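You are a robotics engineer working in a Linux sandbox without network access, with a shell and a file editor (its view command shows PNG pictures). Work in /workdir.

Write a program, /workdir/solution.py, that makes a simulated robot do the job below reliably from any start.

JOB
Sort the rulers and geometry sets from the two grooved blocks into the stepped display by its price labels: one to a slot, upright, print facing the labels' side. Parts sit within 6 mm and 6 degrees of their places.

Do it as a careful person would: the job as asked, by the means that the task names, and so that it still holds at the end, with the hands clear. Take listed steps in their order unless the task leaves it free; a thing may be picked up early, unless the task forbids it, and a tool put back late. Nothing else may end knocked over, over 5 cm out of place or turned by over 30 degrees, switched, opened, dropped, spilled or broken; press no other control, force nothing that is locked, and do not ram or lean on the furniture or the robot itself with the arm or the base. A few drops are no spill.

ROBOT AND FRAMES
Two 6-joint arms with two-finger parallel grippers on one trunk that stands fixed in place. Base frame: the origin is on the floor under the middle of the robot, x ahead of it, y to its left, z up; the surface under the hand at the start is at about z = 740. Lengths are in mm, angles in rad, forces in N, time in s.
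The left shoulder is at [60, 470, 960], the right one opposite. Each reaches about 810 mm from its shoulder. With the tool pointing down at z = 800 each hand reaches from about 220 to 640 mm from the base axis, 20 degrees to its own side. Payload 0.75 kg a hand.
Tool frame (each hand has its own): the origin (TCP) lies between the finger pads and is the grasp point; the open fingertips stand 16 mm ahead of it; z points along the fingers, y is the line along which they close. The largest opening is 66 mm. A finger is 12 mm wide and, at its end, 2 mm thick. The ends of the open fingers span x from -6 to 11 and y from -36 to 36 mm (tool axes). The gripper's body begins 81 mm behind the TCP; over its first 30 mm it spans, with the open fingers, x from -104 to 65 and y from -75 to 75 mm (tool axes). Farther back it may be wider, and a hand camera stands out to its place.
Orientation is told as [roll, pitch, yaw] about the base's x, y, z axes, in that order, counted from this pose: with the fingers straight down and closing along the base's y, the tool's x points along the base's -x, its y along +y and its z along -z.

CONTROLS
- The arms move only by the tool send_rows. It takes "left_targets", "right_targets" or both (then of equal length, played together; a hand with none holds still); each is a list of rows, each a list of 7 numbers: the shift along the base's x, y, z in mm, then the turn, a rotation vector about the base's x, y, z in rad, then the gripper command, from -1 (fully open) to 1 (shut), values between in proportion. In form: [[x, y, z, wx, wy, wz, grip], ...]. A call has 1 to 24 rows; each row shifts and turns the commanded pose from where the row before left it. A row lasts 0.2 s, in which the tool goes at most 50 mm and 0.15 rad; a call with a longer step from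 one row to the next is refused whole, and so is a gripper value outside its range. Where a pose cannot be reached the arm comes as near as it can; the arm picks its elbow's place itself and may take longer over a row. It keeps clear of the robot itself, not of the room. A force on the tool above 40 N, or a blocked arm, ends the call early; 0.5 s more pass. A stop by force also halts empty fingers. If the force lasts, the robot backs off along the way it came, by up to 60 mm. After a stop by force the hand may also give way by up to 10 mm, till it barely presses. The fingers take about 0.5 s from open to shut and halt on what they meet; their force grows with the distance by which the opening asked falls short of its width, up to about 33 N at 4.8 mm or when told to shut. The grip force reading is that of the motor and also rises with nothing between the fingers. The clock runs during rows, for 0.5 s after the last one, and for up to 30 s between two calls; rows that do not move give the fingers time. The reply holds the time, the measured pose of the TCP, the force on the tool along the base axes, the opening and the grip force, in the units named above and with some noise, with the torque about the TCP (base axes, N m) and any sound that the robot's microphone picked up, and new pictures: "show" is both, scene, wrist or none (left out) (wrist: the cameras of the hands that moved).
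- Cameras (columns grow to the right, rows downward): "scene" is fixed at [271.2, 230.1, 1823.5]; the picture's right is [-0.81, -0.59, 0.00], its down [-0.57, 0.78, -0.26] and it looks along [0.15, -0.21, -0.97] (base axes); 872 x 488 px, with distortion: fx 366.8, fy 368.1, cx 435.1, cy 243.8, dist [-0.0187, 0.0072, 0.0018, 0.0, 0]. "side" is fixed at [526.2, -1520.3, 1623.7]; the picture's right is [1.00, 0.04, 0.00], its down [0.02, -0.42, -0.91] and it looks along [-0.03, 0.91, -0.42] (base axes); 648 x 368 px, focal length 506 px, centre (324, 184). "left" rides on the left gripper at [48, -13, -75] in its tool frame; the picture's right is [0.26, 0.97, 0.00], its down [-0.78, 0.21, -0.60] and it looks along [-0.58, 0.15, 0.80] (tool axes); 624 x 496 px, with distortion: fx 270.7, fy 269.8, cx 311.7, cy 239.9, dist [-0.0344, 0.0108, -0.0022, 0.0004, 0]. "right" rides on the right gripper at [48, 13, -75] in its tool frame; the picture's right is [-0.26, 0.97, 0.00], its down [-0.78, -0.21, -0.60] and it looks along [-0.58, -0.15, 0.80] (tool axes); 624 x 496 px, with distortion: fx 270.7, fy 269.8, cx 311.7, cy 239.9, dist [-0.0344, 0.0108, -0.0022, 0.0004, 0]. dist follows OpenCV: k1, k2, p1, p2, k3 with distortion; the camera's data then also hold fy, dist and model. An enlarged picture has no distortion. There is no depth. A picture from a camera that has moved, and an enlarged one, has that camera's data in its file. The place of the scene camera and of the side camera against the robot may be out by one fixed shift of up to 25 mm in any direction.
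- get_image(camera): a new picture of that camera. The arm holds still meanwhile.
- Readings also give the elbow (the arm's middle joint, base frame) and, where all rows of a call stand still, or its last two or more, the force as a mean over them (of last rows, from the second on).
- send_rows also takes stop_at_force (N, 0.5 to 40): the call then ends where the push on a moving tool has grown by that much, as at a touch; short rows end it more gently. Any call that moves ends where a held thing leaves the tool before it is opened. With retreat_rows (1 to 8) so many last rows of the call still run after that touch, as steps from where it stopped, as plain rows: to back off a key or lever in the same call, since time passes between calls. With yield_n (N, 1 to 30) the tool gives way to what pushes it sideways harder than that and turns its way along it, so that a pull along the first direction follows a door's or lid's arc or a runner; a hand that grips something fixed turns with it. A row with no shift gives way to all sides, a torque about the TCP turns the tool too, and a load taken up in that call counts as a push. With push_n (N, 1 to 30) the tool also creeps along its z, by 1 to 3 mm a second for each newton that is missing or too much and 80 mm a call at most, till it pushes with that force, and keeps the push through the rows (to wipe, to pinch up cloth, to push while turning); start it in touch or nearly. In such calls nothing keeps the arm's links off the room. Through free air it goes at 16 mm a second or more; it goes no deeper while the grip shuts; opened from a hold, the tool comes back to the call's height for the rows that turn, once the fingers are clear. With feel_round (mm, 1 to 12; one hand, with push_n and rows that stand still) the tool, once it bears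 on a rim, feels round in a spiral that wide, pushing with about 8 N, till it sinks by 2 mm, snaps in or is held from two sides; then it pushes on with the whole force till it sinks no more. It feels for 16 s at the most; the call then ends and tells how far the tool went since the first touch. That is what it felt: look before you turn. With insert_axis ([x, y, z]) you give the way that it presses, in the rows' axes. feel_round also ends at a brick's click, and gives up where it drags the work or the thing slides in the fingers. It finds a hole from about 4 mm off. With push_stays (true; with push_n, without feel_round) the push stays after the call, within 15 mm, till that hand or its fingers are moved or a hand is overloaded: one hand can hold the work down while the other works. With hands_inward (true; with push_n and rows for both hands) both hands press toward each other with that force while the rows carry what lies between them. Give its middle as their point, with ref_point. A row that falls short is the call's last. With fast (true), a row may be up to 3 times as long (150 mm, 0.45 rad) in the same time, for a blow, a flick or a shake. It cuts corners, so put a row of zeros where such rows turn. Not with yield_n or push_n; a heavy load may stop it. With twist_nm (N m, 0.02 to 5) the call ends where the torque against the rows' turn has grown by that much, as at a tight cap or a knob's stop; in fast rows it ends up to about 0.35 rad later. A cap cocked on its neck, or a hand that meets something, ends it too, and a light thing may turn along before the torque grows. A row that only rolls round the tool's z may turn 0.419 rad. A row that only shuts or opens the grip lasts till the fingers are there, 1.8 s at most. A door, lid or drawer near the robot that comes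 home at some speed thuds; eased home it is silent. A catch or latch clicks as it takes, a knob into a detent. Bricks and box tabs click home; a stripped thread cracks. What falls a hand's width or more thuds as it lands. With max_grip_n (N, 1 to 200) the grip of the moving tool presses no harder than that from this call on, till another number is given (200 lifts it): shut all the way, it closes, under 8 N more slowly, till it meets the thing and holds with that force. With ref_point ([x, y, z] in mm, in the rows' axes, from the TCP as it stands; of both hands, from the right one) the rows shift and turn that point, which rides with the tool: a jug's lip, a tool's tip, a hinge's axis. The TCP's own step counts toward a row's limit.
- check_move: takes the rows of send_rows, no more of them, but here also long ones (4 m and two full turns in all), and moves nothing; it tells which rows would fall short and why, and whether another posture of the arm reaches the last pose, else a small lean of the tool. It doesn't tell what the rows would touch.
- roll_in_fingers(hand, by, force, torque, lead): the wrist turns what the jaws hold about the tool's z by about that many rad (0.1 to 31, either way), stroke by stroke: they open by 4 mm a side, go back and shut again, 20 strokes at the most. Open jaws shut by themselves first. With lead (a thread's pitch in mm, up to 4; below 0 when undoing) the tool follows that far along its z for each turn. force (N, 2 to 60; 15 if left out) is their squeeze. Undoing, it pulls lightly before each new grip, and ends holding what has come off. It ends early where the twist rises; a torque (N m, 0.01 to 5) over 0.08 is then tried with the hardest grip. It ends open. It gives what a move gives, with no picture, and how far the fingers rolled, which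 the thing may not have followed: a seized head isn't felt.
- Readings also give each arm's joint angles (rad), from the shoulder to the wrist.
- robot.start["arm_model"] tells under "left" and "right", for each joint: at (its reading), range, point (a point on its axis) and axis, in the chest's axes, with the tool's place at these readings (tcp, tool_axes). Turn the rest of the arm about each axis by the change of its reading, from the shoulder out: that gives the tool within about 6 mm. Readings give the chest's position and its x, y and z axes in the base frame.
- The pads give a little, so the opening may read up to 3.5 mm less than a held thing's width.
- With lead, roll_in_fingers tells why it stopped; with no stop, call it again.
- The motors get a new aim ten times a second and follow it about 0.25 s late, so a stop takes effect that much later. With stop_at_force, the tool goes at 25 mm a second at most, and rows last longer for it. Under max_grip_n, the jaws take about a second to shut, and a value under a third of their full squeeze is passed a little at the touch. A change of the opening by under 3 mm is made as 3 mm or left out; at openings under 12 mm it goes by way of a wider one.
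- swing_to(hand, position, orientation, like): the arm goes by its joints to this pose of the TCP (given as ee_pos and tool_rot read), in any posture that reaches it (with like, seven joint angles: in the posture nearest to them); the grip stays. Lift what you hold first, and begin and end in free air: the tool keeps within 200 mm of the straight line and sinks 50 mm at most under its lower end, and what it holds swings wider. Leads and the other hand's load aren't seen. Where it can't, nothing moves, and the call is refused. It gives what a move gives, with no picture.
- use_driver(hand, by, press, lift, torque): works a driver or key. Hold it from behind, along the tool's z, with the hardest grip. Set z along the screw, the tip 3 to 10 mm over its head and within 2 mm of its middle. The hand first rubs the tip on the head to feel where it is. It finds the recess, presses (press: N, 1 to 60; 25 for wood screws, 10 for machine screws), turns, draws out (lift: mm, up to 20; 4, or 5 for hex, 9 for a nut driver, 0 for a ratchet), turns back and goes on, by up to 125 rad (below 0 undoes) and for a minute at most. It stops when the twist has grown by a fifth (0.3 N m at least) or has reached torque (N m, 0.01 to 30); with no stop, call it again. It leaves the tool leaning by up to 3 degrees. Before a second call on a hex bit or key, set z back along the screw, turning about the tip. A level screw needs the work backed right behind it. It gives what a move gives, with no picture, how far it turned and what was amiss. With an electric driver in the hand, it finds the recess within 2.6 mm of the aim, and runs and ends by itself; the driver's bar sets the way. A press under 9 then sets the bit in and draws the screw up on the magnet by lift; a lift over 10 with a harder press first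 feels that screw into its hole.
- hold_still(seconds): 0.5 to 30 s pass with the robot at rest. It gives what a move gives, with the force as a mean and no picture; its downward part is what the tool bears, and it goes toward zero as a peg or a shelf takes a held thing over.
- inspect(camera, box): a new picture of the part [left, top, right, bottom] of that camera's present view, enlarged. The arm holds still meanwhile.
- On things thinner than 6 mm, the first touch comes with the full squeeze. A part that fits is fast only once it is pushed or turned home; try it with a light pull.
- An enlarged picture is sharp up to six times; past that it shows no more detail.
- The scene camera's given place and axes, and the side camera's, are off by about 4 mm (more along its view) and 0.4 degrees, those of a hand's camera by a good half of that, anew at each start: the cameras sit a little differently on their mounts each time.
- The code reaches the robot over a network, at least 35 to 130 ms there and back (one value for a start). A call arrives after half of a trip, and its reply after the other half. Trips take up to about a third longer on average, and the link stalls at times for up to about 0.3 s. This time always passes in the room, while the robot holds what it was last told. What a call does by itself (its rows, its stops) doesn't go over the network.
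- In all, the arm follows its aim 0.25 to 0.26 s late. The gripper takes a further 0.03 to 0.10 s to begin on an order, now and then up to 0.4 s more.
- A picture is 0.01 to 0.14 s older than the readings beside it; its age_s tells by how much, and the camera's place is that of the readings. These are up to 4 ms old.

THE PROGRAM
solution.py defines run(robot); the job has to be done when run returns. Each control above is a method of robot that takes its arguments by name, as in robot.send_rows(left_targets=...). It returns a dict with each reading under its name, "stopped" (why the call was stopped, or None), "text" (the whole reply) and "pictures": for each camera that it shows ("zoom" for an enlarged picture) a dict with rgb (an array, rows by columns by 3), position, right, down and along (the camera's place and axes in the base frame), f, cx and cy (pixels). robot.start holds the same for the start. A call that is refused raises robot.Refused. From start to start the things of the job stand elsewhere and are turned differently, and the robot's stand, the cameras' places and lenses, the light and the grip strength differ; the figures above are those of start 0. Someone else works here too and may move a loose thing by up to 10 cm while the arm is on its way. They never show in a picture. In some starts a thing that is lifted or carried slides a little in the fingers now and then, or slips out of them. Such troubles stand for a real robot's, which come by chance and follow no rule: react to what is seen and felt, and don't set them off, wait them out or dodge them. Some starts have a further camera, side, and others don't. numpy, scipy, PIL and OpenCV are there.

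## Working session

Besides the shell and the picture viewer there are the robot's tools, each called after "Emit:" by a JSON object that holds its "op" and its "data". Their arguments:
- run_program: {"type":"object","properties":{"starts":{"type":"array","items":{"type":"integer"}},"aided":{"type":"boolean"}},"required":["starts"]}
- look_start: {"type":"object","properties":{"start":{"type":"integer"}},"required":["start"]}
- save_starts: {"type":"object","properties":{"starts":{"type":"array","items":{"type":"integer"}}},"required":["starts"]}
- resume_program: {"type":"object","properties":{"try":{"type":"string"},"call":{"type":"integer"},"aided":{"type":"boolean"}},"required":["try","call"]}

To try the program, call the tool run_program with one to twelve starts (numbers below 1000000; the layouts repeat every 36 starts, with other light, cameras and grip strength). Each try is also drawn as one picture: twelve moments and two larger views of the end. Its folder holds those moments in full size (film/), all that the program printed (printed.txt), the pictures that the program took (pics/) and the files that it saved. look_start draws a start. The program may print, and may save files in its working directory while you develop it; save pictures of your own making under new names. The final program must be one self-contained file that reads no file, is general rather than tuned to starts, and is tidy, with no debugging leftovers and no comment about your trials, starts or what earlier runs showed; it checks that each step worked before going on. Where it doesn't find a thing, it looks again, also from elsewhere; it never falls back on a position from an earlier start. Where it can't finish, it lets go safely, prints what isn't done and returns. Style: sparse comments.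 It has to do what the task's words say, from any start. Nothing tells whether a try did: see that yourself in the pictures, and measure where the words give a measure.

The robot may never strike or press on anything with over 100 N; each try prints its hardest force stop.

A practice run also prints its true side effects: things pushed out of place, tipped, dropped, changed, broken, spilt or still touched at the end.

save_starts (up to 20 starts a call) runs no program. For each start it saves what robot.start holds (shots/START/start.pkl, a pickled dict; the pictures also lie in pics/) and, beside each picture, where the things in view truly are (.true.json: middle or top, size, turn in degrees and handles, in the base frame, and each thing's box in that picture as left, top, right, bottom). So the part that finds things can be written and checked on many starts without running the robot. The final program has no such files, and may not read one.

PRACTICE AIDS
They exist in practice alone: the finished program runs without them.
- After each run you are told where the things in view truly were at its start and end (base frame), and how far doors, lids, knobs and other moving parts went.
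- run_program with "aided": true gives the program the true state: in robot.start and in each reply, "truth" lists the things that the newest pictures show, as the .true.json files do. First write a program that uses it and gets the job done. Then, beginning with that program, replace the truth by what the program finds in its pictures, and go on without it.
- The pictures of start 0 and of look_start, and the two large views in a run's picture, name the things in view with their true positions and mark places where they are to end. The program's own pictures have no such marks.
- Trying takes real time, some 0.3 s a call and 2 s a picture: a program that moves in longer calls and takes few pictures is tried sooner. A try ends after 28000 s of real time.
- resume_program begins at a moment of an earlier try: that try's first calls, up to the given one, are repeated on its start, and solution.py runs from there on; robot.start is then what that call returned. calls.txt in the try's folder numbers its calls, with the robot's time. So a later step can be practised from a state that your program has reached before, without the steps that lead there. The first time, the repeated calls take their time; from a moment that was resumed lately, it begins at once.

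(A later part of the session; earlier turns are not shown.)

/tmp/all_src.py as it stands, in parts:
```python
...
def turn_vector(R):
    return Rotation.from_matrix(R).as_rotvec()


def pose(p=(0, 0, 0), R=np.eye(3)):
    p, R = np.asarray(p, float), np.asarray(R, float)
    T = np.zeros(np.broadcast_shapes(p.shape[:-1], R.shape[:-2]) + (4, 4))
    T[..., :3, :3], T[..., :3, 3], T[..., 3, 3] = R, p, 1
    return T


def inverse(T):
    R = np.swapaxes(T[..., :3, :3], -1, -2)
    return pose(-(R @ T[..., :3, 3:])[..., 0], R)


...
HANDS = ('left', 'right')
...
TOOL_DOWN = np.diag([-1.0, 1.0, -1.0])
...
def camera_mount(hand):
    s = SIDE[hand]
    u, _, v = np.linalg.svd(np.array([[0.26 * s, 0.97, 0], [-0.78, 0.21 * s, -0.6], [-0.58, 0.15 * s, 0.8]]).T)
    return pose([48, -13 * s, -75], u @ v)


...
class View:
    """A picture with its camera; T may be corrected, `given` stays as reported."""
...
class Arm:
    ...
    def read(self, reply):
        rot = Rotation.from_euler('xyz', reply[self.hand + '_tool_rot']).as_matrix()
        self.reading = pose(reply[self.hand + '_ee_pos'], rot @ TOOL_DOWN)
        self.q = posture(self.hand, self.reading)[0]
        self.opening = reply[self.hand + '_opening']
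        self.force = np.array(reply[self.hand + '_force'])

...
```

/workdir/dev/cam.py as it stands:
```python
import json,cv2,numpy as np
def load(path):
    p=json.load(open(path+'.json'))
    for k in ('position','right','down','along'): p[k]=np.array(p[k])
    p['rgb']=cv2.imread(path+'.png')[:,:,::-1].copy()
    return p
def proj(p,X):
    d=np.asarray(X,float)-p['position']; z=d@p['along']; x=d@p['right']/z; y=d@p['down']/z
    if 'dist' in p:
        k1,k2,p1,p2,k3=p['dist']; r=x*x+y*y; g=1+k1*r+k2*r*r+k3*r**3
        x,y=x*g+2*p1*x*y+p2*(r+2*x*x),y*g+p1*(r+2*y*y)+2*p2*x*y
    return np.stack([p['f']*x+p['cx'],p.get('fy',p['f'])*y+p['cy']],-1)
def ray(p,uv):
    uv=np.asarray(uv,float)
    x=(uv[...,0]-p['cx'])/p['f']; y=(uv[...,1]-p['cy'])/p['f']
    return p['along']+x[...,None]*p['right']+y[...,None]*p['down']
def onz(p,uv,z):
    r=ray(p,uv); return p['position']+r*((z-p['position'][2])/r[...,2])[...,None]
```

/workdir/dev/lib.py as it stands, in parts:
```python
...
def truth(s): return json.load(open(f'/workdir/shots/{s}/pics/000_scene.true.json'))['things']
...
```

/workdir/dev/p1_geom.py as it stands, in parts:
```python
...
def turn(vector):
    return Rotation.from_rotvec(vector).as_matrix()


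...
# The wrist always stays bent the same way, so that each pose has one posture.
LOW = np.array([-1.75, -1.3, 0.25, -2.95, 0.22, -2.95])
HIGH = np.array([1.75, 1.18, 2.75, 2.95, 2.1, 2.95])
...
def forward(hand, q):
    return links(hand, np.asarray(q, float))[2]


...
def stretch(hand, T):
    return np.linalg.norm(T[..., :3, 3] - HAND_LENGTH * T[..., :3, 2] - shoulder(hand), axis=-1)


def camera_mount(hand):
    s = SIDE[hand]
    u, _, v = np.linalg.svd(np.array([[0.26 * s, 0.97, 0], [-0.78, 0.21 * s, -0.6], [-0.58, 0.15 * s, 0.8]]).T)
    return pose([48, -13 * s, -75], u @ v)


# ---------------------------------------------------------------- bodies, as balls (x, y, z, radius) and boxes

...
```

```bash
cd /workdir; cat dev/lib.py dev/rec.py dev/mock0.py dev/m.py; cat dev/t6.py; cat solution.py
```

```text
import glob,os,json,pickle,time,sys
_src=''.join(open(f).read() for f in sorted(glob.glob('/workdir/dev/p[0-9]_*.py')))
open('/tmp/all_src.py','w').write(_src)
exec(compile(_src,'/tmp/all_src.py','exec'))
from m import mosaic
from cam import load
np.set_printoptions(suppress=True,precision=2,linewidth=160)
def truth(s): return json.load(open(f'/workdir/shots/{s}/pics/000_scene.true.json'))['things']
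def true_display(s):
    D=[t for t in truth(s) if t['name']=='stepped display'][0]; return on_table(*D['centre'][:2],np.radians(D['yaw']))
def true_blocks(s):
    from fitblock import blockpose
    return [on_table(*c,y) for c,y in (blockpose(s,1),blockpose(s,-1))]
def true_item(x):
    R=about(2,np.radians(x['yaw']))@about(0,np.radians(x['tilt']-90))
    return pose(np.array(x['centre'])-R[:,2]*SIZES[x['name']][2]/2,R)
def true_items(s): return [(x['name'],true_item(x)) for x in truth(s) if x['name'] in SIZES]
# dev only: logs every call and reply (without pictures)
import pickle,time
class Rec:
    def __init__(s,robot):
        s._r=robot; s.start=robot.start; s.Refused=robot.Refused; s._f=open('calls.pkl','wb'); s.n=0; s.note=''
        s._put('start',{},robot.start,0)
    def _put(s,name,kw,r,dt):
        d={k:v for k,v in r.items() if k not in('pictures','text')}
        pickle.dump((s.n,name,kw,d,dt,s.note),s._f); s._f.flush()
    def __getattr__(s,name):
        f=getattr(s._r,name)
        def g(**kw):
            t=time.time(); r=f(**kw); s.n+=1; s._put(name,kw,r,time.time()-t); return r
        return g
def calls(folder):
    f=open(folder+'/calls.pkl','rb'); out=[]
    while True:
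        try: out.append(pickle.load(f))
        except Exception: return out
from lib import *
class Mock:
    class Refused(Exception): pass
    def __init__(s,n):
        s.start=pickle.load(open(f'/workdir/shots/{n}/start.pkl','rb')); s.t=0
        s.T={h:pose(s.start[h+'_ee_pos'],Rotation.from_euler('xyz',s.start[h+'_tool_rot']).as_matrix()@TOOL_DOWN) for h in HANDS}
    def reply(s):
        r=dict(s.start,time_s=s.t,pictures={})
        for h in HANDS: r[h+'_ee_pos']=list(s.T[h][:3,3]); r[h+'_tool_rot']=list(Rotation.from_matrix(s.T[h][:3,:3]@TOOL_DOWN).as_euler('xyz'))
        return r
    def send_rows(s,**kw):
        for h in HANDS:
            for r in kw.get(h+'_targets',[]):
                assert np.linalg.norm(r[:3])<=50 and np.linalg.norm(r[3:6])<=.15
                s.T[h]=pose(s.T[h][:3,3]+r[:3],turn(r[3:6])@s.T[h][:3,:3]); s.t+=.2
        s.t+=.5; return s.reply()
    def get_image(s,camera): return dict(pictures={camera:s.start['pictures'][camera]})
if __name__=='__main__':
    import runpy; os.makedirs('/tmp/mk',exist_ok=True); os.chdir('/tmp/mk')
    for n in sys.argv[1:]:
        m=Mock(int(n)); t=time.time(); runpy.run_path('/workdir/solution.py')['run'](m); print(n,m.t,time.time()-t)
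import sys,cv2,numpy as np
def mosaic(ims,cols,out='/workdir/v/a.png',scale=1):
    ims=[cv2.imread(i) if isinstance(i,str) else i for i in ims]
    if scale!=1: ims=[cv2.resize(i,None,fx=scale,fy=scale,interpolation=cv2.INTER_AREA if scale<1 else cv2.INTER_CUBIC) for i in ims]
    ims=[i if i.ndim==3 else np.dstack([i]*3) for i in ims]
    h=max(i.shape[0] for i in ims); w=max(i.shape[1] for i in ims)
    rows=(len(ims)+cols-1)//cols
    M=np.zeros((rows*h,cols*w,3),np.uint8)
    for k,i in enumerate(ims): M[k//cols*h:k//cols*h+i.shape[0],k%cols*w:k%cols*w+i.shape[1]]=i
    cv2.imwrite(out,M)
if __name__=='__main__':
    mosaic(sys.argv[3:],int(sys.argv[1]),scale=float(sys.argv[2]))
from lib import *
def axes(h,q):
    s=-SIDE[h]; e,w,T=links(h,q); A=about(2,s*q[0]); U=A@about(1,q[1]); F=U@about(1,q[2]); G=F@about(2,s*q[3])
    return np.array([s*UP,A[:,1],A[:,1],s*F[:,2],G[:,1],s*T[:3,2]]),np.array([shoulder(h),shoulder(h),e,w,w,w])
def grav(h,q):
    e,w,T=links(h,q); ax,pt=axes(h,q); sh=shoulder(h)
    M=[(1,.79,sh+.77*(e-sh)),(2,.32,e+.35*(w-e)),(3,.41,e+.84*(w-e)),(4,.115,w+47*T[:3,2]),(5,.6,w+100*T[:3,2]-10*T[:3,0])]
    return np.array([sum(m*9.81e-3*np.cross(c-pt[j],-UP)@ax[j] for k,m,c in M if k>=j) for j in range(6)])
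def data(s,h):
    O=[o for o in pickle.load(open(f'/workdir/runs/011_start{s}/pnp.pkl','rb')) if o['h']==h and o['cov'] is not None and o['share'][0]>.9]
    st=pickle.load(open(f'/workdir/shots/{s}/start.pkl','rb')); m=st['arm_model'][h]
    T0=pose(np.array(m['tcp'])+[0,0,960],Rotation.from_matrix(np.array(m['tool_axes']).T).as_matrix()); M=inverse(T0)@View(st['pictures'][h]).given
    for o in O: o['q']=posture(h,o['given']@inverse(M))[0]; o['tau']=grav(h,o['q'])
    return O,M
def fit(s,h,basis,verbose=False,O=None):
    O0,M=data(s,h); O=O or O0; D=true_display(s); B=np.array([basis(o) for o in O]); nb=B.shape[2]; Q=np.array([o['q'] for o in O]); TT=np.array([o['T'] for o in O])
    W=np.array([np.linalg.cholesky(np.linalg.inv(o['cov'])).T for o in O])
    def err(x):
        dq=(B*x[12:].reshape(6,nb)).sum(2); C=forward(h,Q+dq)@nudged(M,x[:6]); Dn=nudged(D,x[6:12]); E=inverse(Dn@inverse(D)@TT)@C
        return np.c_[E[:,:3,3],turn_vector(E[:,:3,:3])]
    sp=np.r_[[3]*3,[.01]*3,1,1,1,.003,.003,.01,[.05]*(6*nb)]
    def res(x): return np.r_[np.einsum('nij,nj->ni',W,err(x)).ravel(),x/sp]
    r=least_squares(res,np.zeros(len(sp)),x_scale=sp); e=err(r.x)
    print(s,h,len(O),'rms',np.sqrt((e**2).mean(0))*[1,1,1,57,57,57],'chi',np.sqrt(np.mean(r.fun**2)).round(2))
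    if verbose: print(r.x[:6]*[1,1,1,57,57,57],r.x[6:12]*[1,1,1,57,57,57]); print(np.degrees(r.x[12:].reshape(6,nb)).T)
    return O,r.x,e
TS=np.array([1,4,3,.6,.7,.06])
bases={'off':lambda o:np.c_[np.ones(6)],'off+tau':lambda o:np.c_[np.ones(6),o['tau']/TS],
 'off+tau+sign':lambda o:np.c_[np.ones(6),o['tau']/TS,np.tanh(o['tau']/TS*10)],
 'off+tau+q':lambda o:np.c_[np.ones(6),o['tau']/TS,o['q']-[.7,0,1.5,0,1,0]],
 'off+tau+sincos':lambda o:np.c_[np.ones(6),o['tau']/TS,np.sin(o['q']),np.cos(o['q'])]}
if __name__=='__main__':
  for k,b in bases.items():
    print(k)
    for s in (10,5):
        for h in HANDS: fit(s,h,b,k=='off+tau+sign')
import sys; sys.path.insert(0,'/workdir/dev')
from lib import *
from rec import Rec
from t6 import axes
def line(a,T):
    d,r=gap(a.aim,T); n=int(max(d/35,r/.1))+1
    return a.send(between(a.aim,T,np.arange(1,n+1)/n))
def run(robot):
    robot=Rec(robot); L,R=Arm(robot,'left'),Arm(robot,'right'); f=open('log.txt','w'); np.set_printoptions(precision=1)
    for a in (L,R):
        line(a,shifted(a.aim,[0,0,1110-a.aim[2,3]]))
    line(L,pose([120,250,1080],about(2,-.9)@TOOL_DOWN))
    a=R; h='right'
    def rec(tag,r):
        ax,pt=axes(h,a.q); tau=np.r_[(np.cross(ax,(pt[5]-pt)/1000)@a.force)[:3],(ax@r[h+"_wrist_torque"])[3:]]
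        j=np.array(r[h+'_joint angles'])[[0,1,3,4,5,6]]
        print(tag,a.reading[:3,3]-a.aim[:3,3],(turn_vector(a.reading[:3,:3]@a.aim[:3,:3].T)*1e3).round(),((j-posture(h,a.aim)[0])*1e3).round(),np.round(tau*[10,10,10,100,100,100]),file=f,flush=True)
    for k,q in enumerate(([.55,.6,.9,1.1,1.0,.3],)):
        q=np.array(q)
        qa=posture(a.hand,a.aim)[0]
        rec('go',a.send(forward(a.hand,joint_line(qa,q,35)[1:])))
        for i in range(8): rec('tiny',a.send([shifted(a.aim,[0,0,.02*(-1)**i])]))
        for i in range(3): rec('tiny x5',a.send([shifted(a.aim,[0,0,.02*(-1)**j]) for j in range(5)]))
        for i in range(8): rec('z-2',a.send([shifted(a.aim,[0,0,-2])]))
        for i in range(6): rec('x+1',a.send([shifted(a.aim,[1,0,0])]))
        for i in range(6): rec('y+1',a.send([shifted(a.aim,[0,1,0])]))
        for i in range(6): rec('rz+4',a.send([pose(a.aim[:3,3],about(2,.004)@a.aim[:3,:3])]))
        for i in range(6): rec('ry+4',a.send([pose(a.aim[:3,3],about(1,.004)@a.aim[:3,:3])]))
        T=a.aim
        for i in range(5):
            a.send([shifted(T,[0,0,30])]); rec('updown',a.send([shifted(T,[0,0,z]) for z in (20,10,5,0)]))
```

View /workdir/start0/pics/000_scene.png

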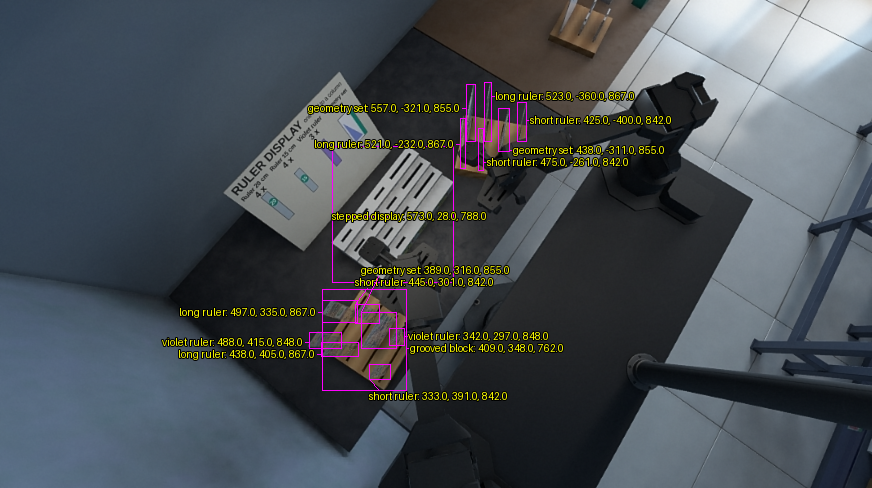

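```bash
cd /workdir; cat lay.py | head -40; python lay.py | head -60; cat dev/reach.py; ls start0/pics runs
```

```text
import json,pickle
import numpy as np
for s in range(26):
    t=json.load(open(f'shots/{s}/pics/000_scene.true.json'))['things']
    it=[x for x in t if x['name'] in ('long ruler','short ruler','violet ruler','geometry set')]
    for side in (1,-1):
        g=[x for x in it if (x['centre'][1]-20)*side>0]
        yaw=np.radians(np.median([x['yaw'] if x['yaw']<0 else x['yaw']-180 for x in g]))
        c=np.mean([x['centre'][:2] for x in g],0)
        u=np.array([np.cos(yaw),np.sin(yaw)]); v=np.array([-u[1],u[0]])
        b=[x for x in t if x['name']=='grooved block' and (x['centre'][1]-20)*side>0]
        if b: c=np.array(b[0]['centre'][:2])
        print(s,side,'B' if b else '-',c.round(),round(np.degrees(yaw)),' '.join(f"{x['name'][0]}({(x['centre'][:2]-c)@u:.0f},{(x['centre'][:2]-c)@v:.0f},{'F' if x['yaw']<0 else 'B'},{x['tilt']})" for x in g))
0 1 B [409. 348.] -85 l(21,87,F,85) s(50,32,F,85) v(-60,85,F,85) l(-54,34,B,95) s(-49,-72,F,85) v(45,-71,B,95) g(30,-23,F,88)
0 -1 - [ 475. -315.] -65 l(-56,77,F,85) s(-49,23,F,85) l(61,24,F,85) s(56,-81,B,95) v(-34,-81,F,85) g(40,72,F,88) g(-19,-32,B,92)
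1 1 - [588. 430.] -63 l(23,76,F,85) s(53,21,F,85) v(-57,75,F,85) l(-52,24,B,95) s(-47,-82,F,85) v(47,-81,B,95) g(33,-33,F,88)
1 -1 B [ 554. -297.] -99 l(-61,86,F,85) s(-55,33,F,85) l(55,34,F,85) s(50,-72,B,95) v(-40,-71,F,85) g(35,81,F,88) g(-25,-22,B,92)
2 1 - [576. 374.] -118 l(23,75,F,85) s(53,22,F,85) v(-57,75,F,85) l(-51,24,B,95) s(-48,-82,F,85) v(47,-82,B,95) g(32,-33,F,88)
2 -1 B [ 505. -324.] -92 l(-62,86,F,85) s(-55,32,F,85) l(55,33,F,85) s(50,-72,B,95) v(-41,-71,F,85) g(34,81,F,88) g(-25,-23,B,92)
3 1 - [504. 481.] -87 l(23,75,F,85) s(53,22,F,85) v(-57,75,F,85) l(-52,24,B,95) s(-47,-82,F,85) v(48,-82,B,95) g(32,-32,F,88)
3 -1 - [ 593. -254.] -113 l(-55,77,F,85) s(-49,23,F,85) l(61,24,F,85) s(55,-82,B,95) v(-34,-82,F,85) g(40,72,F,88) g(-19,-32,B,92)
4 1 B [478. 277.] -68 l(20,86,F,85) s(50,33,F,85) v(-61,85,F,85) l(-55,34,B,95) s(-50,-71,F,85) v(45,-71,B,95) g(30,-22,F,88)
4 -1 - [ 559. -282.] -100 l(-56,76,F,85) s(-50,22,F,85) l(61,25,F,85) s(56,-82,B,95) v(-33,-81,F,85) g(40,72,F,88) g(-19,-32,B,92)
5 1 - [418. 442.] -82 l(23,76,F,85) s(53,22,F,85) v(-57,74,F,85) l(-53,24,B,95) s(-47,-82,F,85) v(48,-82,B,95) g(32,-32,F,88)
5 -1 B [ 457. -288.] -120 l(-60,86,F,85) s(-54,32,F,85) l(56,33,F,85) s(50,-73,B,95) v(-40,-71,F,85) g(35,81,F,88) g(-25,-23,B,92)
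6 1 - [594. 406.] -55 l(23,76,F,85) s(53,22,F,85) v(-57,75,F,85) l(-52,24,B,95) s(-47,-82,F,85) v(47,-81,B,95) g(33,-32,F,88)
6 -1 B [ 540. -245.] -69 l(-63,85,F,85) s(-55,32,F,85) l(55,34,F,85) s(51,-72,B,95) v(-39,-72,F,85) g(33,81,F,88) g(-25,-23,B,92)
7 1 - [413. 381.] -95 l(23,76,F,85) s(52,22,F,85) v(-58,74,F,85) l(-52,24,B,95) s(-47,-82,F,85) v(48,-81,B,95) g(33,-32,F,88)
7 -1 - [ 534. -263.] -85 l(-56,76,F,85) s(-49,23,F,85) l(61,24,F,85) s(56,-82,B,95) v(-33,-81,F,85) g(40,72,F,88) g(-19,-32,B,92)
8 1 - [487. 371.] -94 l(23,76,F,85) s(53,22,F,85) v(-57,74,F,85) l(-52,24,B,95) s(-47,-82,F,85) v(48,-82,B,95) g(33,-33,F,88)
8 -1 - [ 571. -280.] -120 l(-56,76,F,85) s(-48,23,F,85) l(61,25,F,85) s(57,-82,B,95) v(-34,-81,F,85) g(40,72,F,88) g(-19,-32,B,92)
9 1 - [413. 404.] -102 l(23,76,F,85) s(53,22,F,85) v(-56,74,F,85) l(-52,24,B,95) s(-48,-82,F,85) v(47,-82,B,95) g(33,-32,F,88)
9 -1 - [ 535. -271.] -89 l(-56,76,F,85) s(-49,22,F,85) l(61,24,F,85) s(57,-82,B,95) v(-33,-81,F,85) g(40,72,F,88) g(-18,-32,B,92)
10 1 B [375. 386.] -88 l(20,86,F,85) s(50,32,F,85) v(-60,85,F,85) l(-55,35,B,95) s(-50,-71,F,85) v(46,-71,B,95) g(30,-22,F,88)
10 -1 - [ 423. -289.] -111 l(-55,77,F,85) s(-49,23,F,85) l(61,24,F,85) s(56,-82,B,95) v(-34,-81,F,85) g(41,72,F,88) g(-19,-32,B,92)
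11 1 - [427. 432.] -105 l(22,76,F,85) s(53,23,F,85) v(-57,74,F,85) l(-52,23,B,95) s(-46,-83,F,85) v(48,-81,B,95) g(33,-32,F,88)
11 -1 - [ 485. -291.] -74 l(-56,76,F,85) s(-49,23,F,85) l(62,24,F,85) s(56,-82,B,95) v(-34,-82,F,85) g(40,72,F,88) g(-19,-32,B,92)
12 1 - [495. 403.] -55 l(24,76,F,85) s(53,22,F,85) v(-57,75,F,85) l(-52,24,B,95) s(-48,-82,F,85) v(47,-82,B,95) g(33,-33,F,88)
12 -1 B [ 381. -174.] -102 l(-61,86,F,85) s(-55,32,F,85) l(55,33,F,85) s(50,-72,B,95) v(-40,-72,F,85) g(35,81,F,88) g(-25,-23,B,92)
13 1 - [443. 478.] -118 l(23,76,F,85) s(52,22,F,85) v(-58,74,F,85) l(-53,23,B,95) s(-46,-82,F,85) v(49,-81,B,95) g(33,-32,F,88)
13 -1 B [ 448. -244.] -116 l(-61,87,F,85) s(-55,32,F,85) l(56,34,F,85) s(50,-72,B,95) v(-40,-71,F,85) g(35,82,F,88) g(-25,-22,B,92)
14 1 - [480. 400.] -100 l(23,76,F,85) s(53,22,F,85) v(-57,74,F,85) l(-52,24,B,95) s(-48,-82,F,85) v(48,-82,B,95) g(33,-33,F,88)
14 -1 - [ 543. -266.] -95 l(-56,77,F,85) s(-49,22,F,85) l(61,24,F,85) s(56,-82,B,95) v(-34,-81,F,85) g(40,72,F,88) g(-19,-32,B,92)
15 1 - [514. 377.] -61 l(23,76,F,85) s(53,22,F,85) v(-57,74,F,85) l(-52,25,B,95) s(-47,-82,F,85) v(48,-81,B,95) g(33,-33,F,88)
15 -1 B [ 483. -314.] -90 l(-62,86,F,85) s(-55,32,F,85) l(55,34,F,85) s(50,-72,B,95) v(-40,-71,F,85) g(34,82,F,88) g(-25,-22,B,92)
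16 1 B [512. 428.] -47 l(20,86,F,85) s(51,32,F,85) v(-60,85,F,85) l(-54,34,B,95) s(-49,-72,F,85) v(46,-71,B,95) g(30,-22,F,88)
16 -1 - [ 595. -291.] -118 l(-56,76,F,85) s(-49,22,F,85) l(61,24,F,85) s(57,-81,B,95) v(-34,-81,F,85) g(40,72,F,88) g(-19,-33,B,92)
17 1 B [443. 279.] -93 l(21,86,F,85) s(50,32,F,85) v(-60,85,F,85) l(-55,34,B,95) s(-50,-72,F,85) v(45,-72,B,95) g(30,-22,F,88)
17 -1 - [ 415. -260.] -91 l(-55,76,F,85) s(-49,22,F,85) l(61,24,F,85) s(55,-82,B,95) v(-35,-81,F,85) g(41,72,F,88) g(-19,-32,B,92)
18 1 - [465. 341.] -83 l(24,76,F,85) s(53,22,F,85) v(-57,74,F,85) l(-52,24,B,95) s(-47,-82,F,85) v(48,-82,B,95) g(32,-32,F,88)
18 -1 - [ 474. -286.] -73 l(-56,77,F,85) s(-49,22,F,85) l(62,24,F,85) s(56,-82,B,95) v(-34,-81,F,85) g(41,71,F,88) g(-19,-32,B,92)
19 1 - [550. 422.] -94 l(23,76,F,85) s(53,22,F,85) v(-57,74,F,85) l(-52,24,B,95) s(-47,-81,F,85) v(47,-82,B,95) g(33,-33,F,88)
19 -1 - [ 553. -289.] -76 l(-56,76,F,85) s(-49,22,F,85) l(61,25,F,85) s(57,-81,B,95) v(-34,-81,F,85) g(40,72,F,88) g(-18,-33,B,92)
20 1 - [405. 443.] -75 l(23,76,F,85) s(53,22,F,85) v(-57,74,F,85) l(-52,24,B,95) s(-47,-82,F,85) v(47,-82,B,95) g(32,-32,F,88)
20 -1 - [ 497. -256.] -93 l(-55,77,F,85) s(-49,23,F,85) l(61,24,F,85) s(56,-82,B,95) v(-35,-81,F,85) g(41,72,F,88) g(-19,-32,B,92)
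21 1 - [524. 457.] -54 l(23,76,F,85) s(53,22,F,85) v(-57,75,F,85) l(-52,24,B,95) s(-47,-82,F,85) v(47,-81,B,95) g(33,-33,F,88)
21 -1 - [ 482. -266.] -85 l(-56,76,F,85) s(-49,22,F,85) l(61,25,F,85) s(57,-82,B,95) v(-33,-82,F,85) g(40,73,F,88) g(-19,-32,B,92)
22 1 - [445. 399.] -70 l(22,76,F,85) s(53,22,F,85) v(-58,74,F,85) l(-52,23,B,95) s(-46,-82,F,85) v(48,-81,B,95) g(33,-32,F,88)
22 -1 B [ 413. -218.] -60 l(-61,86,F,85) s(-54,32,F,85) l(55,34,F,85) s(49,-72,B,95) v(-40,-72,F,85) g(35,81,F,88) g(-25,-23,B,92)
23 1 B [493. 345.] -84 l(21,86,F,85) s(51,32,F,85) v(-59,86,F,85) l(-55,35,B,95) s(-51,-71,F,85) v(45,-71,B,95) g(30,-22,F,88)
23 -1 - [ 524. -339.] -65 l(-55,77,F,85) s(-49,22,F,85) l(61,24,F,85) s(56,-82,B,95) v(-34,-81,F,85) g(40,72,F,88) g(-19,-32,B,92)
24 1 - [425. 341.] -84 l(23,76,F,85) s(52,22,F,85) v(-58,75,F,85) l(-52,24,B,95) s(-47,-82,F,85) v(49,-81,B,95) g(33,-32,F,88)
24 -1 - [ 466. -328.] -134 l(-56,76,F,85) s(-49,22,F,85) l(61,25,F,85) s(56,-81,B,95) v(-34,-82,F,85) g(40,73,F,88) g(-19,-32,B,92)
25 1 B [484. 355.] -93 l(21,85,F,85) s(50,32,F,85) v(-59,84,F,85) l(-55,34,B,95) s(-50,-73,F,85) v(45,-72,B,95) g(30,-23,F,88)
25 -1 - [ 513. -352.] -108 l(-56,76,F,85) s(-49,23,F,85) l(61,25,F,85) s(57,-82,B,95) v(-34,-81,F,85) g(40,72,F,88) g(-19,-32,B,92)
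import json,numpy as np
SH={'L':np.array([60,470.]),'R':np.array([60,-470.])}
W=dict(l=38,s=36,v=40,g=94)
def face(h,c,u,w): return min(np.linalg.norm(c+s*u*(200+w/2-6)-SH[h]) for s in (1,-1))
def edge(h,c,u): 
    n=np.array([-u[1],u[0]]); return min(np.linalg.norm(c+s*n*205-SH[h]) for s in (1,-1))
def top(h,c,z): return np.hypot(np.linalg.norm(c-SH[h]),z+200-960)
for s in range(26):
    t=json.load(open(f'/workdir/shots/{s}/pics/000_scene.true.json'))['things']
    D=[x for x in t if x['name']=='stepped display'][0]; a=np.radians(D['yaw']); u=np.array([np.cos(a),np.sin(a)]); v=np.array([-u[1],u[0]])
    out=[]; only={'L':'','R':''}
    for k,cu in zip('lsvg',(-140,-64,12,116)):
        for r in range(4):
            if r==0 and k in 'vg': continue
            c=D['centre'][:2]+u*cu+v*(-63+42*r)
            f={h:face(h,c,u,W[k]) for h in 'LR'}; e={h:edge(h,c,u) if k!='g' else 999 for h in 'LR'}
            if min(f.values())>590: out.append(f"{k}{r}:f{min(f.values()):.0f}/e{min(e.values()):.0f}")
            for h in 'LR':
                if f[h]<=590: only[h]+=k
    o2=[]
    for x in t:
        if x['name'][0] in 'lvg' and 'block' not in x['name'] or x['name']=='short ruler':
            a=np.radians(x['yaw']); u=np.array([np.cos(a),np.sin(a)]); c=np.array(x['centre'][:2]); k=x['name'][0]
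            f=min(face(h,c,u,W[k]) for h in 'LR'); e=min(edge(h,c,u) for h in 'LR')
            if f>590: o2.append(f"{k}:f{f:.0f}/e{e:.0f}")
    print(s,D['centre'][:2],D['yaw'],'L',only['L'],'R',only['R'],'| hard slots',*out,'| hard picks',*o2)
runs:
003_start10
004_start10
005_start0
005_start12
005_start3
005_start5
006_start10
007_start10
008_start10
009_start10
009_start12
009_start5
010_start10
010_start12
010_start5
011_start10
011_start12
011_start5
012_start10

start0/pics:
000_left.json
000_left.png
000_right.json
000_right.png
000_scene.json
000_scene.png
000_side.json
000_side.png
```

```bash
cd /workdir/dev; cat > /tmp/c.py <<'E'
import sys; sys.path.insert(0,'/workdir/dev')
from lib import *
Ms={h:[] for h in HANDS}
for s in range(26):
    st=pickle.load(open(f'/workdir/shots/{s}/start.pkl','rb'))
    D=[t for t in truth(s) if t['name']=='stepped display'][0]
    print(s,D['centre'],D['yaw'],st['chest position'],end=' | ' if s%2==0 else '\n')
    for h in HANDS:
        m=st['arm_model'][h]
        T0=pose(st[h+'_ee_pos'],Rotation.from_euler('xyz',st[h+'_tool_rot']).as_matrix()@TOOL_DOWN)
        M=inverse(T0)@View(st['pictures'][h]).given; E=inverse(camera_mount(h))@M
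        Ms[h].append(np.r_[M[:3,3],turn_vector(E[:3,:3])*1e3,Rotation.from_matrix(M[:3,:3]).as_rotvec()*1e3])
for h in HANDS: print(h,np.mean(Ms[h],0),np.std(Ms[h],0))
print(st['left_joint angles'],st['left_ee_pos'],st['left_tool_rot'])
print([t for t in truth(0)][:3])
E
python /tmp/c.py
```

```text
0 [573.0, 28.0, 788.0] -88.0 [-0.1, 0.0, 960.1] | 1 [564.0, 52.0, 788.0] 91.0 [0.2, -0.0, 960.0]
2 [557.0, 18.0, 788.0] 68.0 [0.1, -0.1, 960.1] | 3 [574.0, 115.0, 788.0] 59.0 [-0.1, -0.1, 960.0]
4 [455.0, -30.0, 788.0] 166.0 [0.0, -0.2, 960.1] | 5 [505.0, 70.0, 788.0] -91.0 [0.1, 0.1, 959.8]
6 [502.0, 71.0, 788.0] 24.0 [0.2, -0.1, 959.9] | 7 [440.0, 56.0, 788.0] -98.0 [0.1, -0.0, 959.9]
8 [539.0, 59.0, 788.0] -98.0 [-0.1, 0.1, 959.9] | 9 [551.0, 65.0, 788.0] -90.0 [-0.1, 0.1, 960.0]
10 [493.0, 64.0, 788.0] -97.0 [-0.2, -0.2, 960.0] | 11 [529.0, 67.0, 788.0] -104.0 [0.2, 0.0, 959.9]
12 [457.0, 104.0, 788.0] -171.0 [-0.1, 0.1, 959.9] | 13 [457.0, 52.0, 788.0] 8.0 [0.1, 0.4, 960.1]
14 [563.0, 65.0, 788.0] -101.0 [-0.1, 0.0, 959.9] | 15 [441.0, 10.0, 788.0] -129.0 [0.1, 0.1, 960.1]
16 [493.0, 3.0, 788.0] -162.0 [0.2, 0.0, 959.9] | 17 [460.0, 33.0, 788.0] 173.0 [-0.3, 0.1, 960.0]
18 [404.0, 27.0, 788.0] 95.0 [-0.0, 0.1, 960.0] | 19 [474.0, 71.0, 788.0] -96.0 [-0.1, -0.2, 959.9]
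20 [485.0, 67.0, 788.0] -87.0 [0.0, 0.1, 960.0] | 21 [503.0, 68.0, 788.0] 77.0 [0.1, -0.0, 960.0]
22 [457.0, 159.0, 788.0] -179.0 [-0.0, -0.0, 960.0] | 23 [453.0, 22.0, 788.0] -99.0 [0.1, 0.1, 960.0]
24 [484.0, 27.0, 788.0] -90.0 [-0.0, -0.1, 960.1] | 25 [493.0, 27.0, 788.0] -87.0 [-0.2, -0.2, 960.0]
left [  47.63  -12.6   -74.91    1.36    1.02    2.82 -543.94 -418.42 1264.15] [0.34 0.24 0.15 1.34 0.92 0.86 1.29 1.12 0.96]
right [  47.79   12.61  -75.77    1.42   -0.96   -2.54 -448.24 -582.43 1759.56] [0.35 0.38 0.18 1.31 0.99 0.79 1.3  1.35 0.83]
[1.04, 0.143, 0.0, 1.339, 0.002, 1.67, 1.04] [261.1, 126.0, 1075.0] [0.009, 0.007, 0.0]
[{'name': 'stepped display', 'centre': [573.0, 28.0, 788.0], 'size': [360.0, 168.0, 97.0], 'yaw': -88.0, 'tilt': 0, 'foot_top_z': [740.0, 837.0], 'box': [332, 146, 453, 282]}, {'name': 'long ruler', 'centre': [521.0, -232.0, 867.0], 'size': [38.0, 236.0, 3.0], 'yaw': -65.0, 'tilt': 85, 'foot_top_z': [749.0, 984.0], 'box': [460, 118, 465, 168]}, {'name': 'short ruler', 'centre': [475.0, -261.0, 842.0], 'size': [36.0, 186.0, 3.0], 'yaw': -65.0, 'tilt': 85, 'foot_top_z': [749.0, 935.0], 'box': [478, 128, 483, 170]}]
```

```bash
cd /workdir/dev; python - <<'E'
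import re
s=open('p1_geom.py').read()
a=s.index("def camera_mount"); b=s.index("# ---------------------------------------------------------------- bodies")
s=s[:a]+'''CAMERA_MOUNT = {'left': pose([47.65, -12.6, -74.9], turn([-0.5439, -0.4184, 1.2642])),
                'right': pose([47.75, 12.6, -75.8], turn([-0.4482, -0.5824, 1.7596]))}


'''+s[b:]
s=s.replace("LOW = np.array([-1.75, -1.3, 0.25,","LOW = np.array([-1.75, -1.3, 0.2,")
open('p1_geom.py','w').write(s)
s=open('p4_world.py').read().replace("camera_mount(hand)","CAMERA_MOUNT[hand]")
open('p4_world.py','w').write(s)
E
cat > /tmp/c.py <<'E'
import sys; sys.path.insert(0,'/workdir/dev')
from lib import *
for q2 in (0.2,0.25,0.3,0.35,0.4,0.45,0.5,0.55,0.6): print(q2,stretch('left',forward('left',[0,0.5,q2,0,1,0])))
st=pickle.load(open(f'/workdir/shots/0/start.pkl','rb'))
print([ (j['range']) for j in st['arm_model']['left']['joints']] if 'joints' in st['arm_model']['left'] else st['arm_model']['left'].keys())
E
python /tmp/c.py; cat /workdir/runs/012_start10/log.txt | head -60
```

```text
0.2 605.8519965311093
0.25 605.6320515561246
0.3 605.0336416486432
0.35 604.0571409005207
0.4 602.7031597654084
0.45 600.9725446784373
0.5 598.8663775289072
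0.55 596.3859749863368
0.6 593.5328876803263
dict_keys(['at', 'range', 'point', 'axis', 'slides', 'tcp', 'tool_axes'])
go [-1.6 -1.6 -2.2] [-0. 12. -1.] [-2. -8. 22.  8.  0. -5.] [ -4. -29.   8.  -9.  36.  -3.]
tiny [-0.8 -1.7 -1.6] [ 3. 11. -3.] [-2. -8. 22. 12. -2. -5.] [ -4. -26.  10.  -0.  36.  -1.]
tiny [-0.7 -1.7 -1.5] [ 5. 11. -5.] [-2. -8. 20. 12. -2. -5.] [ -5. -26.   9.   2.  36.   2.]
tiny [-0.5 -1.7 -1.4] [ 5. 11. -5.] [-4. -7. 20. 12. -3. -5.] [  2. -21.  10.   3.  32.  -0.]
tiny [-0.4 -1.7 -1.3] [ 5. 11. -5.] [-4. -7. 20. 12. -3. -5.] [  3. -23.   8.   2.  31.  -2.]
tiny [-0.3 -1.7 -1.3] [ 5. 11. -5.] [-4. -7. 18. 12. -3. -5.] [ -2. -15.  11.   2.  31.  -2.]
tiny [-0.3 -1.7 -1.2] [ 5. 10. -5.] [-4. -7. 18. 12. -3. -5.] [ -2. -23.   7.   5.  31.   1.]
tiny [-0.2 -1.7 -1.2] [ 5. 10. -5.] [-4. -7. 18. 12. -3. -5.] [ -1. -25.   5.  -0.  26.  -2.]
tiny [-0.1 -1.7 -1.2] [ 5. 10. -5.] [-4. -7. 18. 12. -3. -5.] [  2. -21.   5.  -1.  26.   1.]
tiny x5 [ 0.1 -1.8 -1.2] [ 5. 10. -6.] [-4. -5. 16. 12. -3. -5.] [  0. -22.   2.   3.  24.   1.]
tiny x5 [ 0.5 -1.9 -1.2] [ 5. 10. -6.] [-4. -5. 16. 12. -3. -5.] [ -2. -21.   1.   1.  22.  -1.]
tiny x5 [ 0.7 -1.9 -1.3] [ 5. 10. -6.] [-4. -5. 16. 12. -3. -5.] [  1. -19.   2.  -2.  21.  -2.]
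z-2 [ 1.  -1.7  0.8] [ 7.  8. -7.] [-4. -4.  7.  8. -4.  0.] [ -1. -13. -12. -11.  36.  -4.]
z-2 [ 1.3 -1.7 -1.2] [ 4.  8. -8.] [-4. -4. 12.  9. -4. -1.] [ -7. -14. -18. -15.  40.  -4.]
z-2 [ 1.4 -1.7  0.2] [ 5.  8. -8.] [-4. -3.  6.  7. -3.  2.] [ -7. -23. -14. -11.  37.  -4.]
z-2 [ 1.5 -1.7 -1. ] [ 3.  8. -9.] [-4. -1.  7.  6. -3.  1.] [ -1. -12. -18. -19.  36.  -7.]
z-2 [ 1.5 -1.6 -1.5] [ 4. 10. -9.] [-4. -0.  8.  6. -3.  2.] [ -1. -10. -18. -13.  36.  -4.]
z-2 [ 1.6 -1.3 -1.2] [ 4. 10. -9.] [-4. -0.  6.  6. -2.  3.] [ -9.  -8. -17. -17.  39.  -8.]
z-2 [ 1.6 -1.2 -1.7] [ 4. 10. -9.] [-4.  0.  8.  7. -2.  0.] [ -1.  -9. -17. -14.  39.  -5.]
z-2 [ 1.5 -1.2 -1.8] [ 4. 10. -9.] [-4.  0.  6.  8. -4.  1.] [ -4.  -9. -17. -12.  37.  -4.]
x+1 [ 0.7 -1.2 -2. ] [ 4. 10. -9.] [-3. -4. 15. 10. -8. -2.] [ -5. -13.   4. -10.  28.  -4.]
x+1 [-0.3 -1.2 -2. ] [ 4. 10. -9.] [ -2.  -8.  22.  11. -10.  -5.] [ -4. -19.  -5. -15.  14.  -7.]
x+1 [-0.8 -1.  -1.2] [  5.   8. -10.] [ -1. -10.  24.  13. -12.  -7.] [ -2. -25.  16.   0. -25.  -0.]
x+1 [-0.9 -0.2 -0.5] [ 9. 11. -9.] [  0.  -9.  22.  14. -12.  -3.] [  3. -22.  18.  13. -36.   8.]
x+1 [-0.8  0.1 -0.5] [ 9. 11. -7.] [  1.  -6.  19.  15. -11.  -3.] [  7. -25.  16.  15. -32.   8.]
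x+1 [-0.6  0.6 -0.7] [ 9. 11. -7.] [  1.  -5.  16.  12. -10.  -2.] [ 11. -20.  19.  13. -34.   6.]
y+1 [-0.4 -0.4 -0.6] [ 9. 11. -7.] [-1. -8. 19. 14. -9. -5.] [  2. -26.  13.  14. -32.   5.]
y+1 [-0.3 -1.4 -0.6] [ 7. 11. -9.] [-2. -9. 23. 16. -9. -6.] [  3. -18.  15.  13. -10.   7.]
y+1 [ 0.4 -2.5 -0.8] [ 7. 13. -9.] [-4. -9. 25. 15. -8. -6.] [ -2. -29.  13.  11.  -5.   7.]
y+1 [ 0.9 -2.9 -0.9] [  7.  11. -11.] [ -5. -11.  24.  14.  -7.  -5.] [  0. -24.  15.   8.   4.   4.]
y+1 [ 0.9 -3.4 -0.2] [  7.  11. -11.] [ -6. -12.  23.  14.  -7.  -5.] [ -1. -24.  15.  13.  -2.   8.]
y+1 [ 1.2 -3.  -0.4] [ 7.  9. -9.] [-6. -9. 21. 13. -6. -6.] [ -4. -23.   2.  11.   9.   6.]
rz+4 [ 1.2 -2.9 -0.5] [  7.   9. -13.] [ -5. -12.  26.  13. -12.  -6.] [ -4. -13.   7.   8.   8.   5.]
rz+4 [ 1.6 -2.2 -0.6] [  5.   8. -15.] [ -4.  -8.  17.   8. -12.  -3.] [  4. -21.   6.   9. -32.   4.]
rz+4 [ 1.6 -2.2 -0.7] [  5.   8. -19.] [ -3. -12.  23.   8. -17.  -3.] [  3. -15.   5.   9. -28.   4.]
rz+4 [ 0.3 -1.6 -0.1] [  8.   4. -13.] [ -2. -13.  29.  14. -17. -13.] [  0. -21.   2.   4. -35.   1.]
rz+4 [-0.1 -1.7 -0.5] [  6.   6. -14.] [ -2. -16.  34.  12. -19. -11.] [  4. -18.  11.  11. -32.   2.]
rz+4 [-1.2 -1.3 -0.8] [  4.  12. -10.] [ -1. -14.  26.   9. -11.  -1.] [  3. -21.  11.  -6.  -6.  -1.]
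ry+4 [-0.8 -0.8 -1.9] [  4.   8. -10.] [ -0. -11.  28.  11. -13.  -9.] [ -3. -28.  11. -10.   5.  -1.]
ry+4 [-0.5 -0.5 -1.1] [  5.   8. -10.] [ -0. -11.  24.  12. -13.  -5.] [  5. -21.  16.  -3. -34.  -5.]
ry+4 [-0.4 -0.5 -0.9] [  5.   4. -10.] [  0. -11.  26.  12. -15. -10.] [  4. -25.  12.  -2. -32.  -4.]
ry+4 [-0.7 -0.5 -0.8] [  5.   2. -10.] [  0. -12.  28.  12. -15. -13.] [  9. -20.  12. -18. -38. -10.]
ry+4 [-0.6 -0.5 -0.7] [  7.  -2. -10.] [  1. -14.  30.  14. -17. -18.] [  7. -29.   7. -21. -33. -13.]
ry+4 [-0.9 -0.5 -0.8] [ 6.  7. -9.] [  1. -13.  29.  14. -12. -10.] [  6. -24.  14. -15. -33. -10.]
updown [  2.6   1.6 -17.4] [-10.  27.  -6.] [ 1. 18. 15.  8. -7. -5.] [ -2.  24. -12. -15.  35.  -3.]
updown [  2.6   1.5 -20.2] [-12.  29.  -6.] [  1.  18.  26.   9.  -9. -12.] [  0.  27. -10. -14.  39.  -5.]
updown [  2.9   1.6 -14.3] [-6. 22. -6.] [ 1. 18. 10.  6. -7. -5.] [ -0.  16. -12. -14.  40.  -6.]
updown [  3.4   1.7 -16.7] [-10.  25.  -8.] [-1. 20. 12.  6. -7. -3.] [ -2.  28.  -8. -13.  37.  -3.]
updown [  2.9   1.6 -15.7] [-8. 23. -4.] [-1. 20. 10.  6. -5. -5.] [ -0.  20. -11. -14.  34.  -4.]
```

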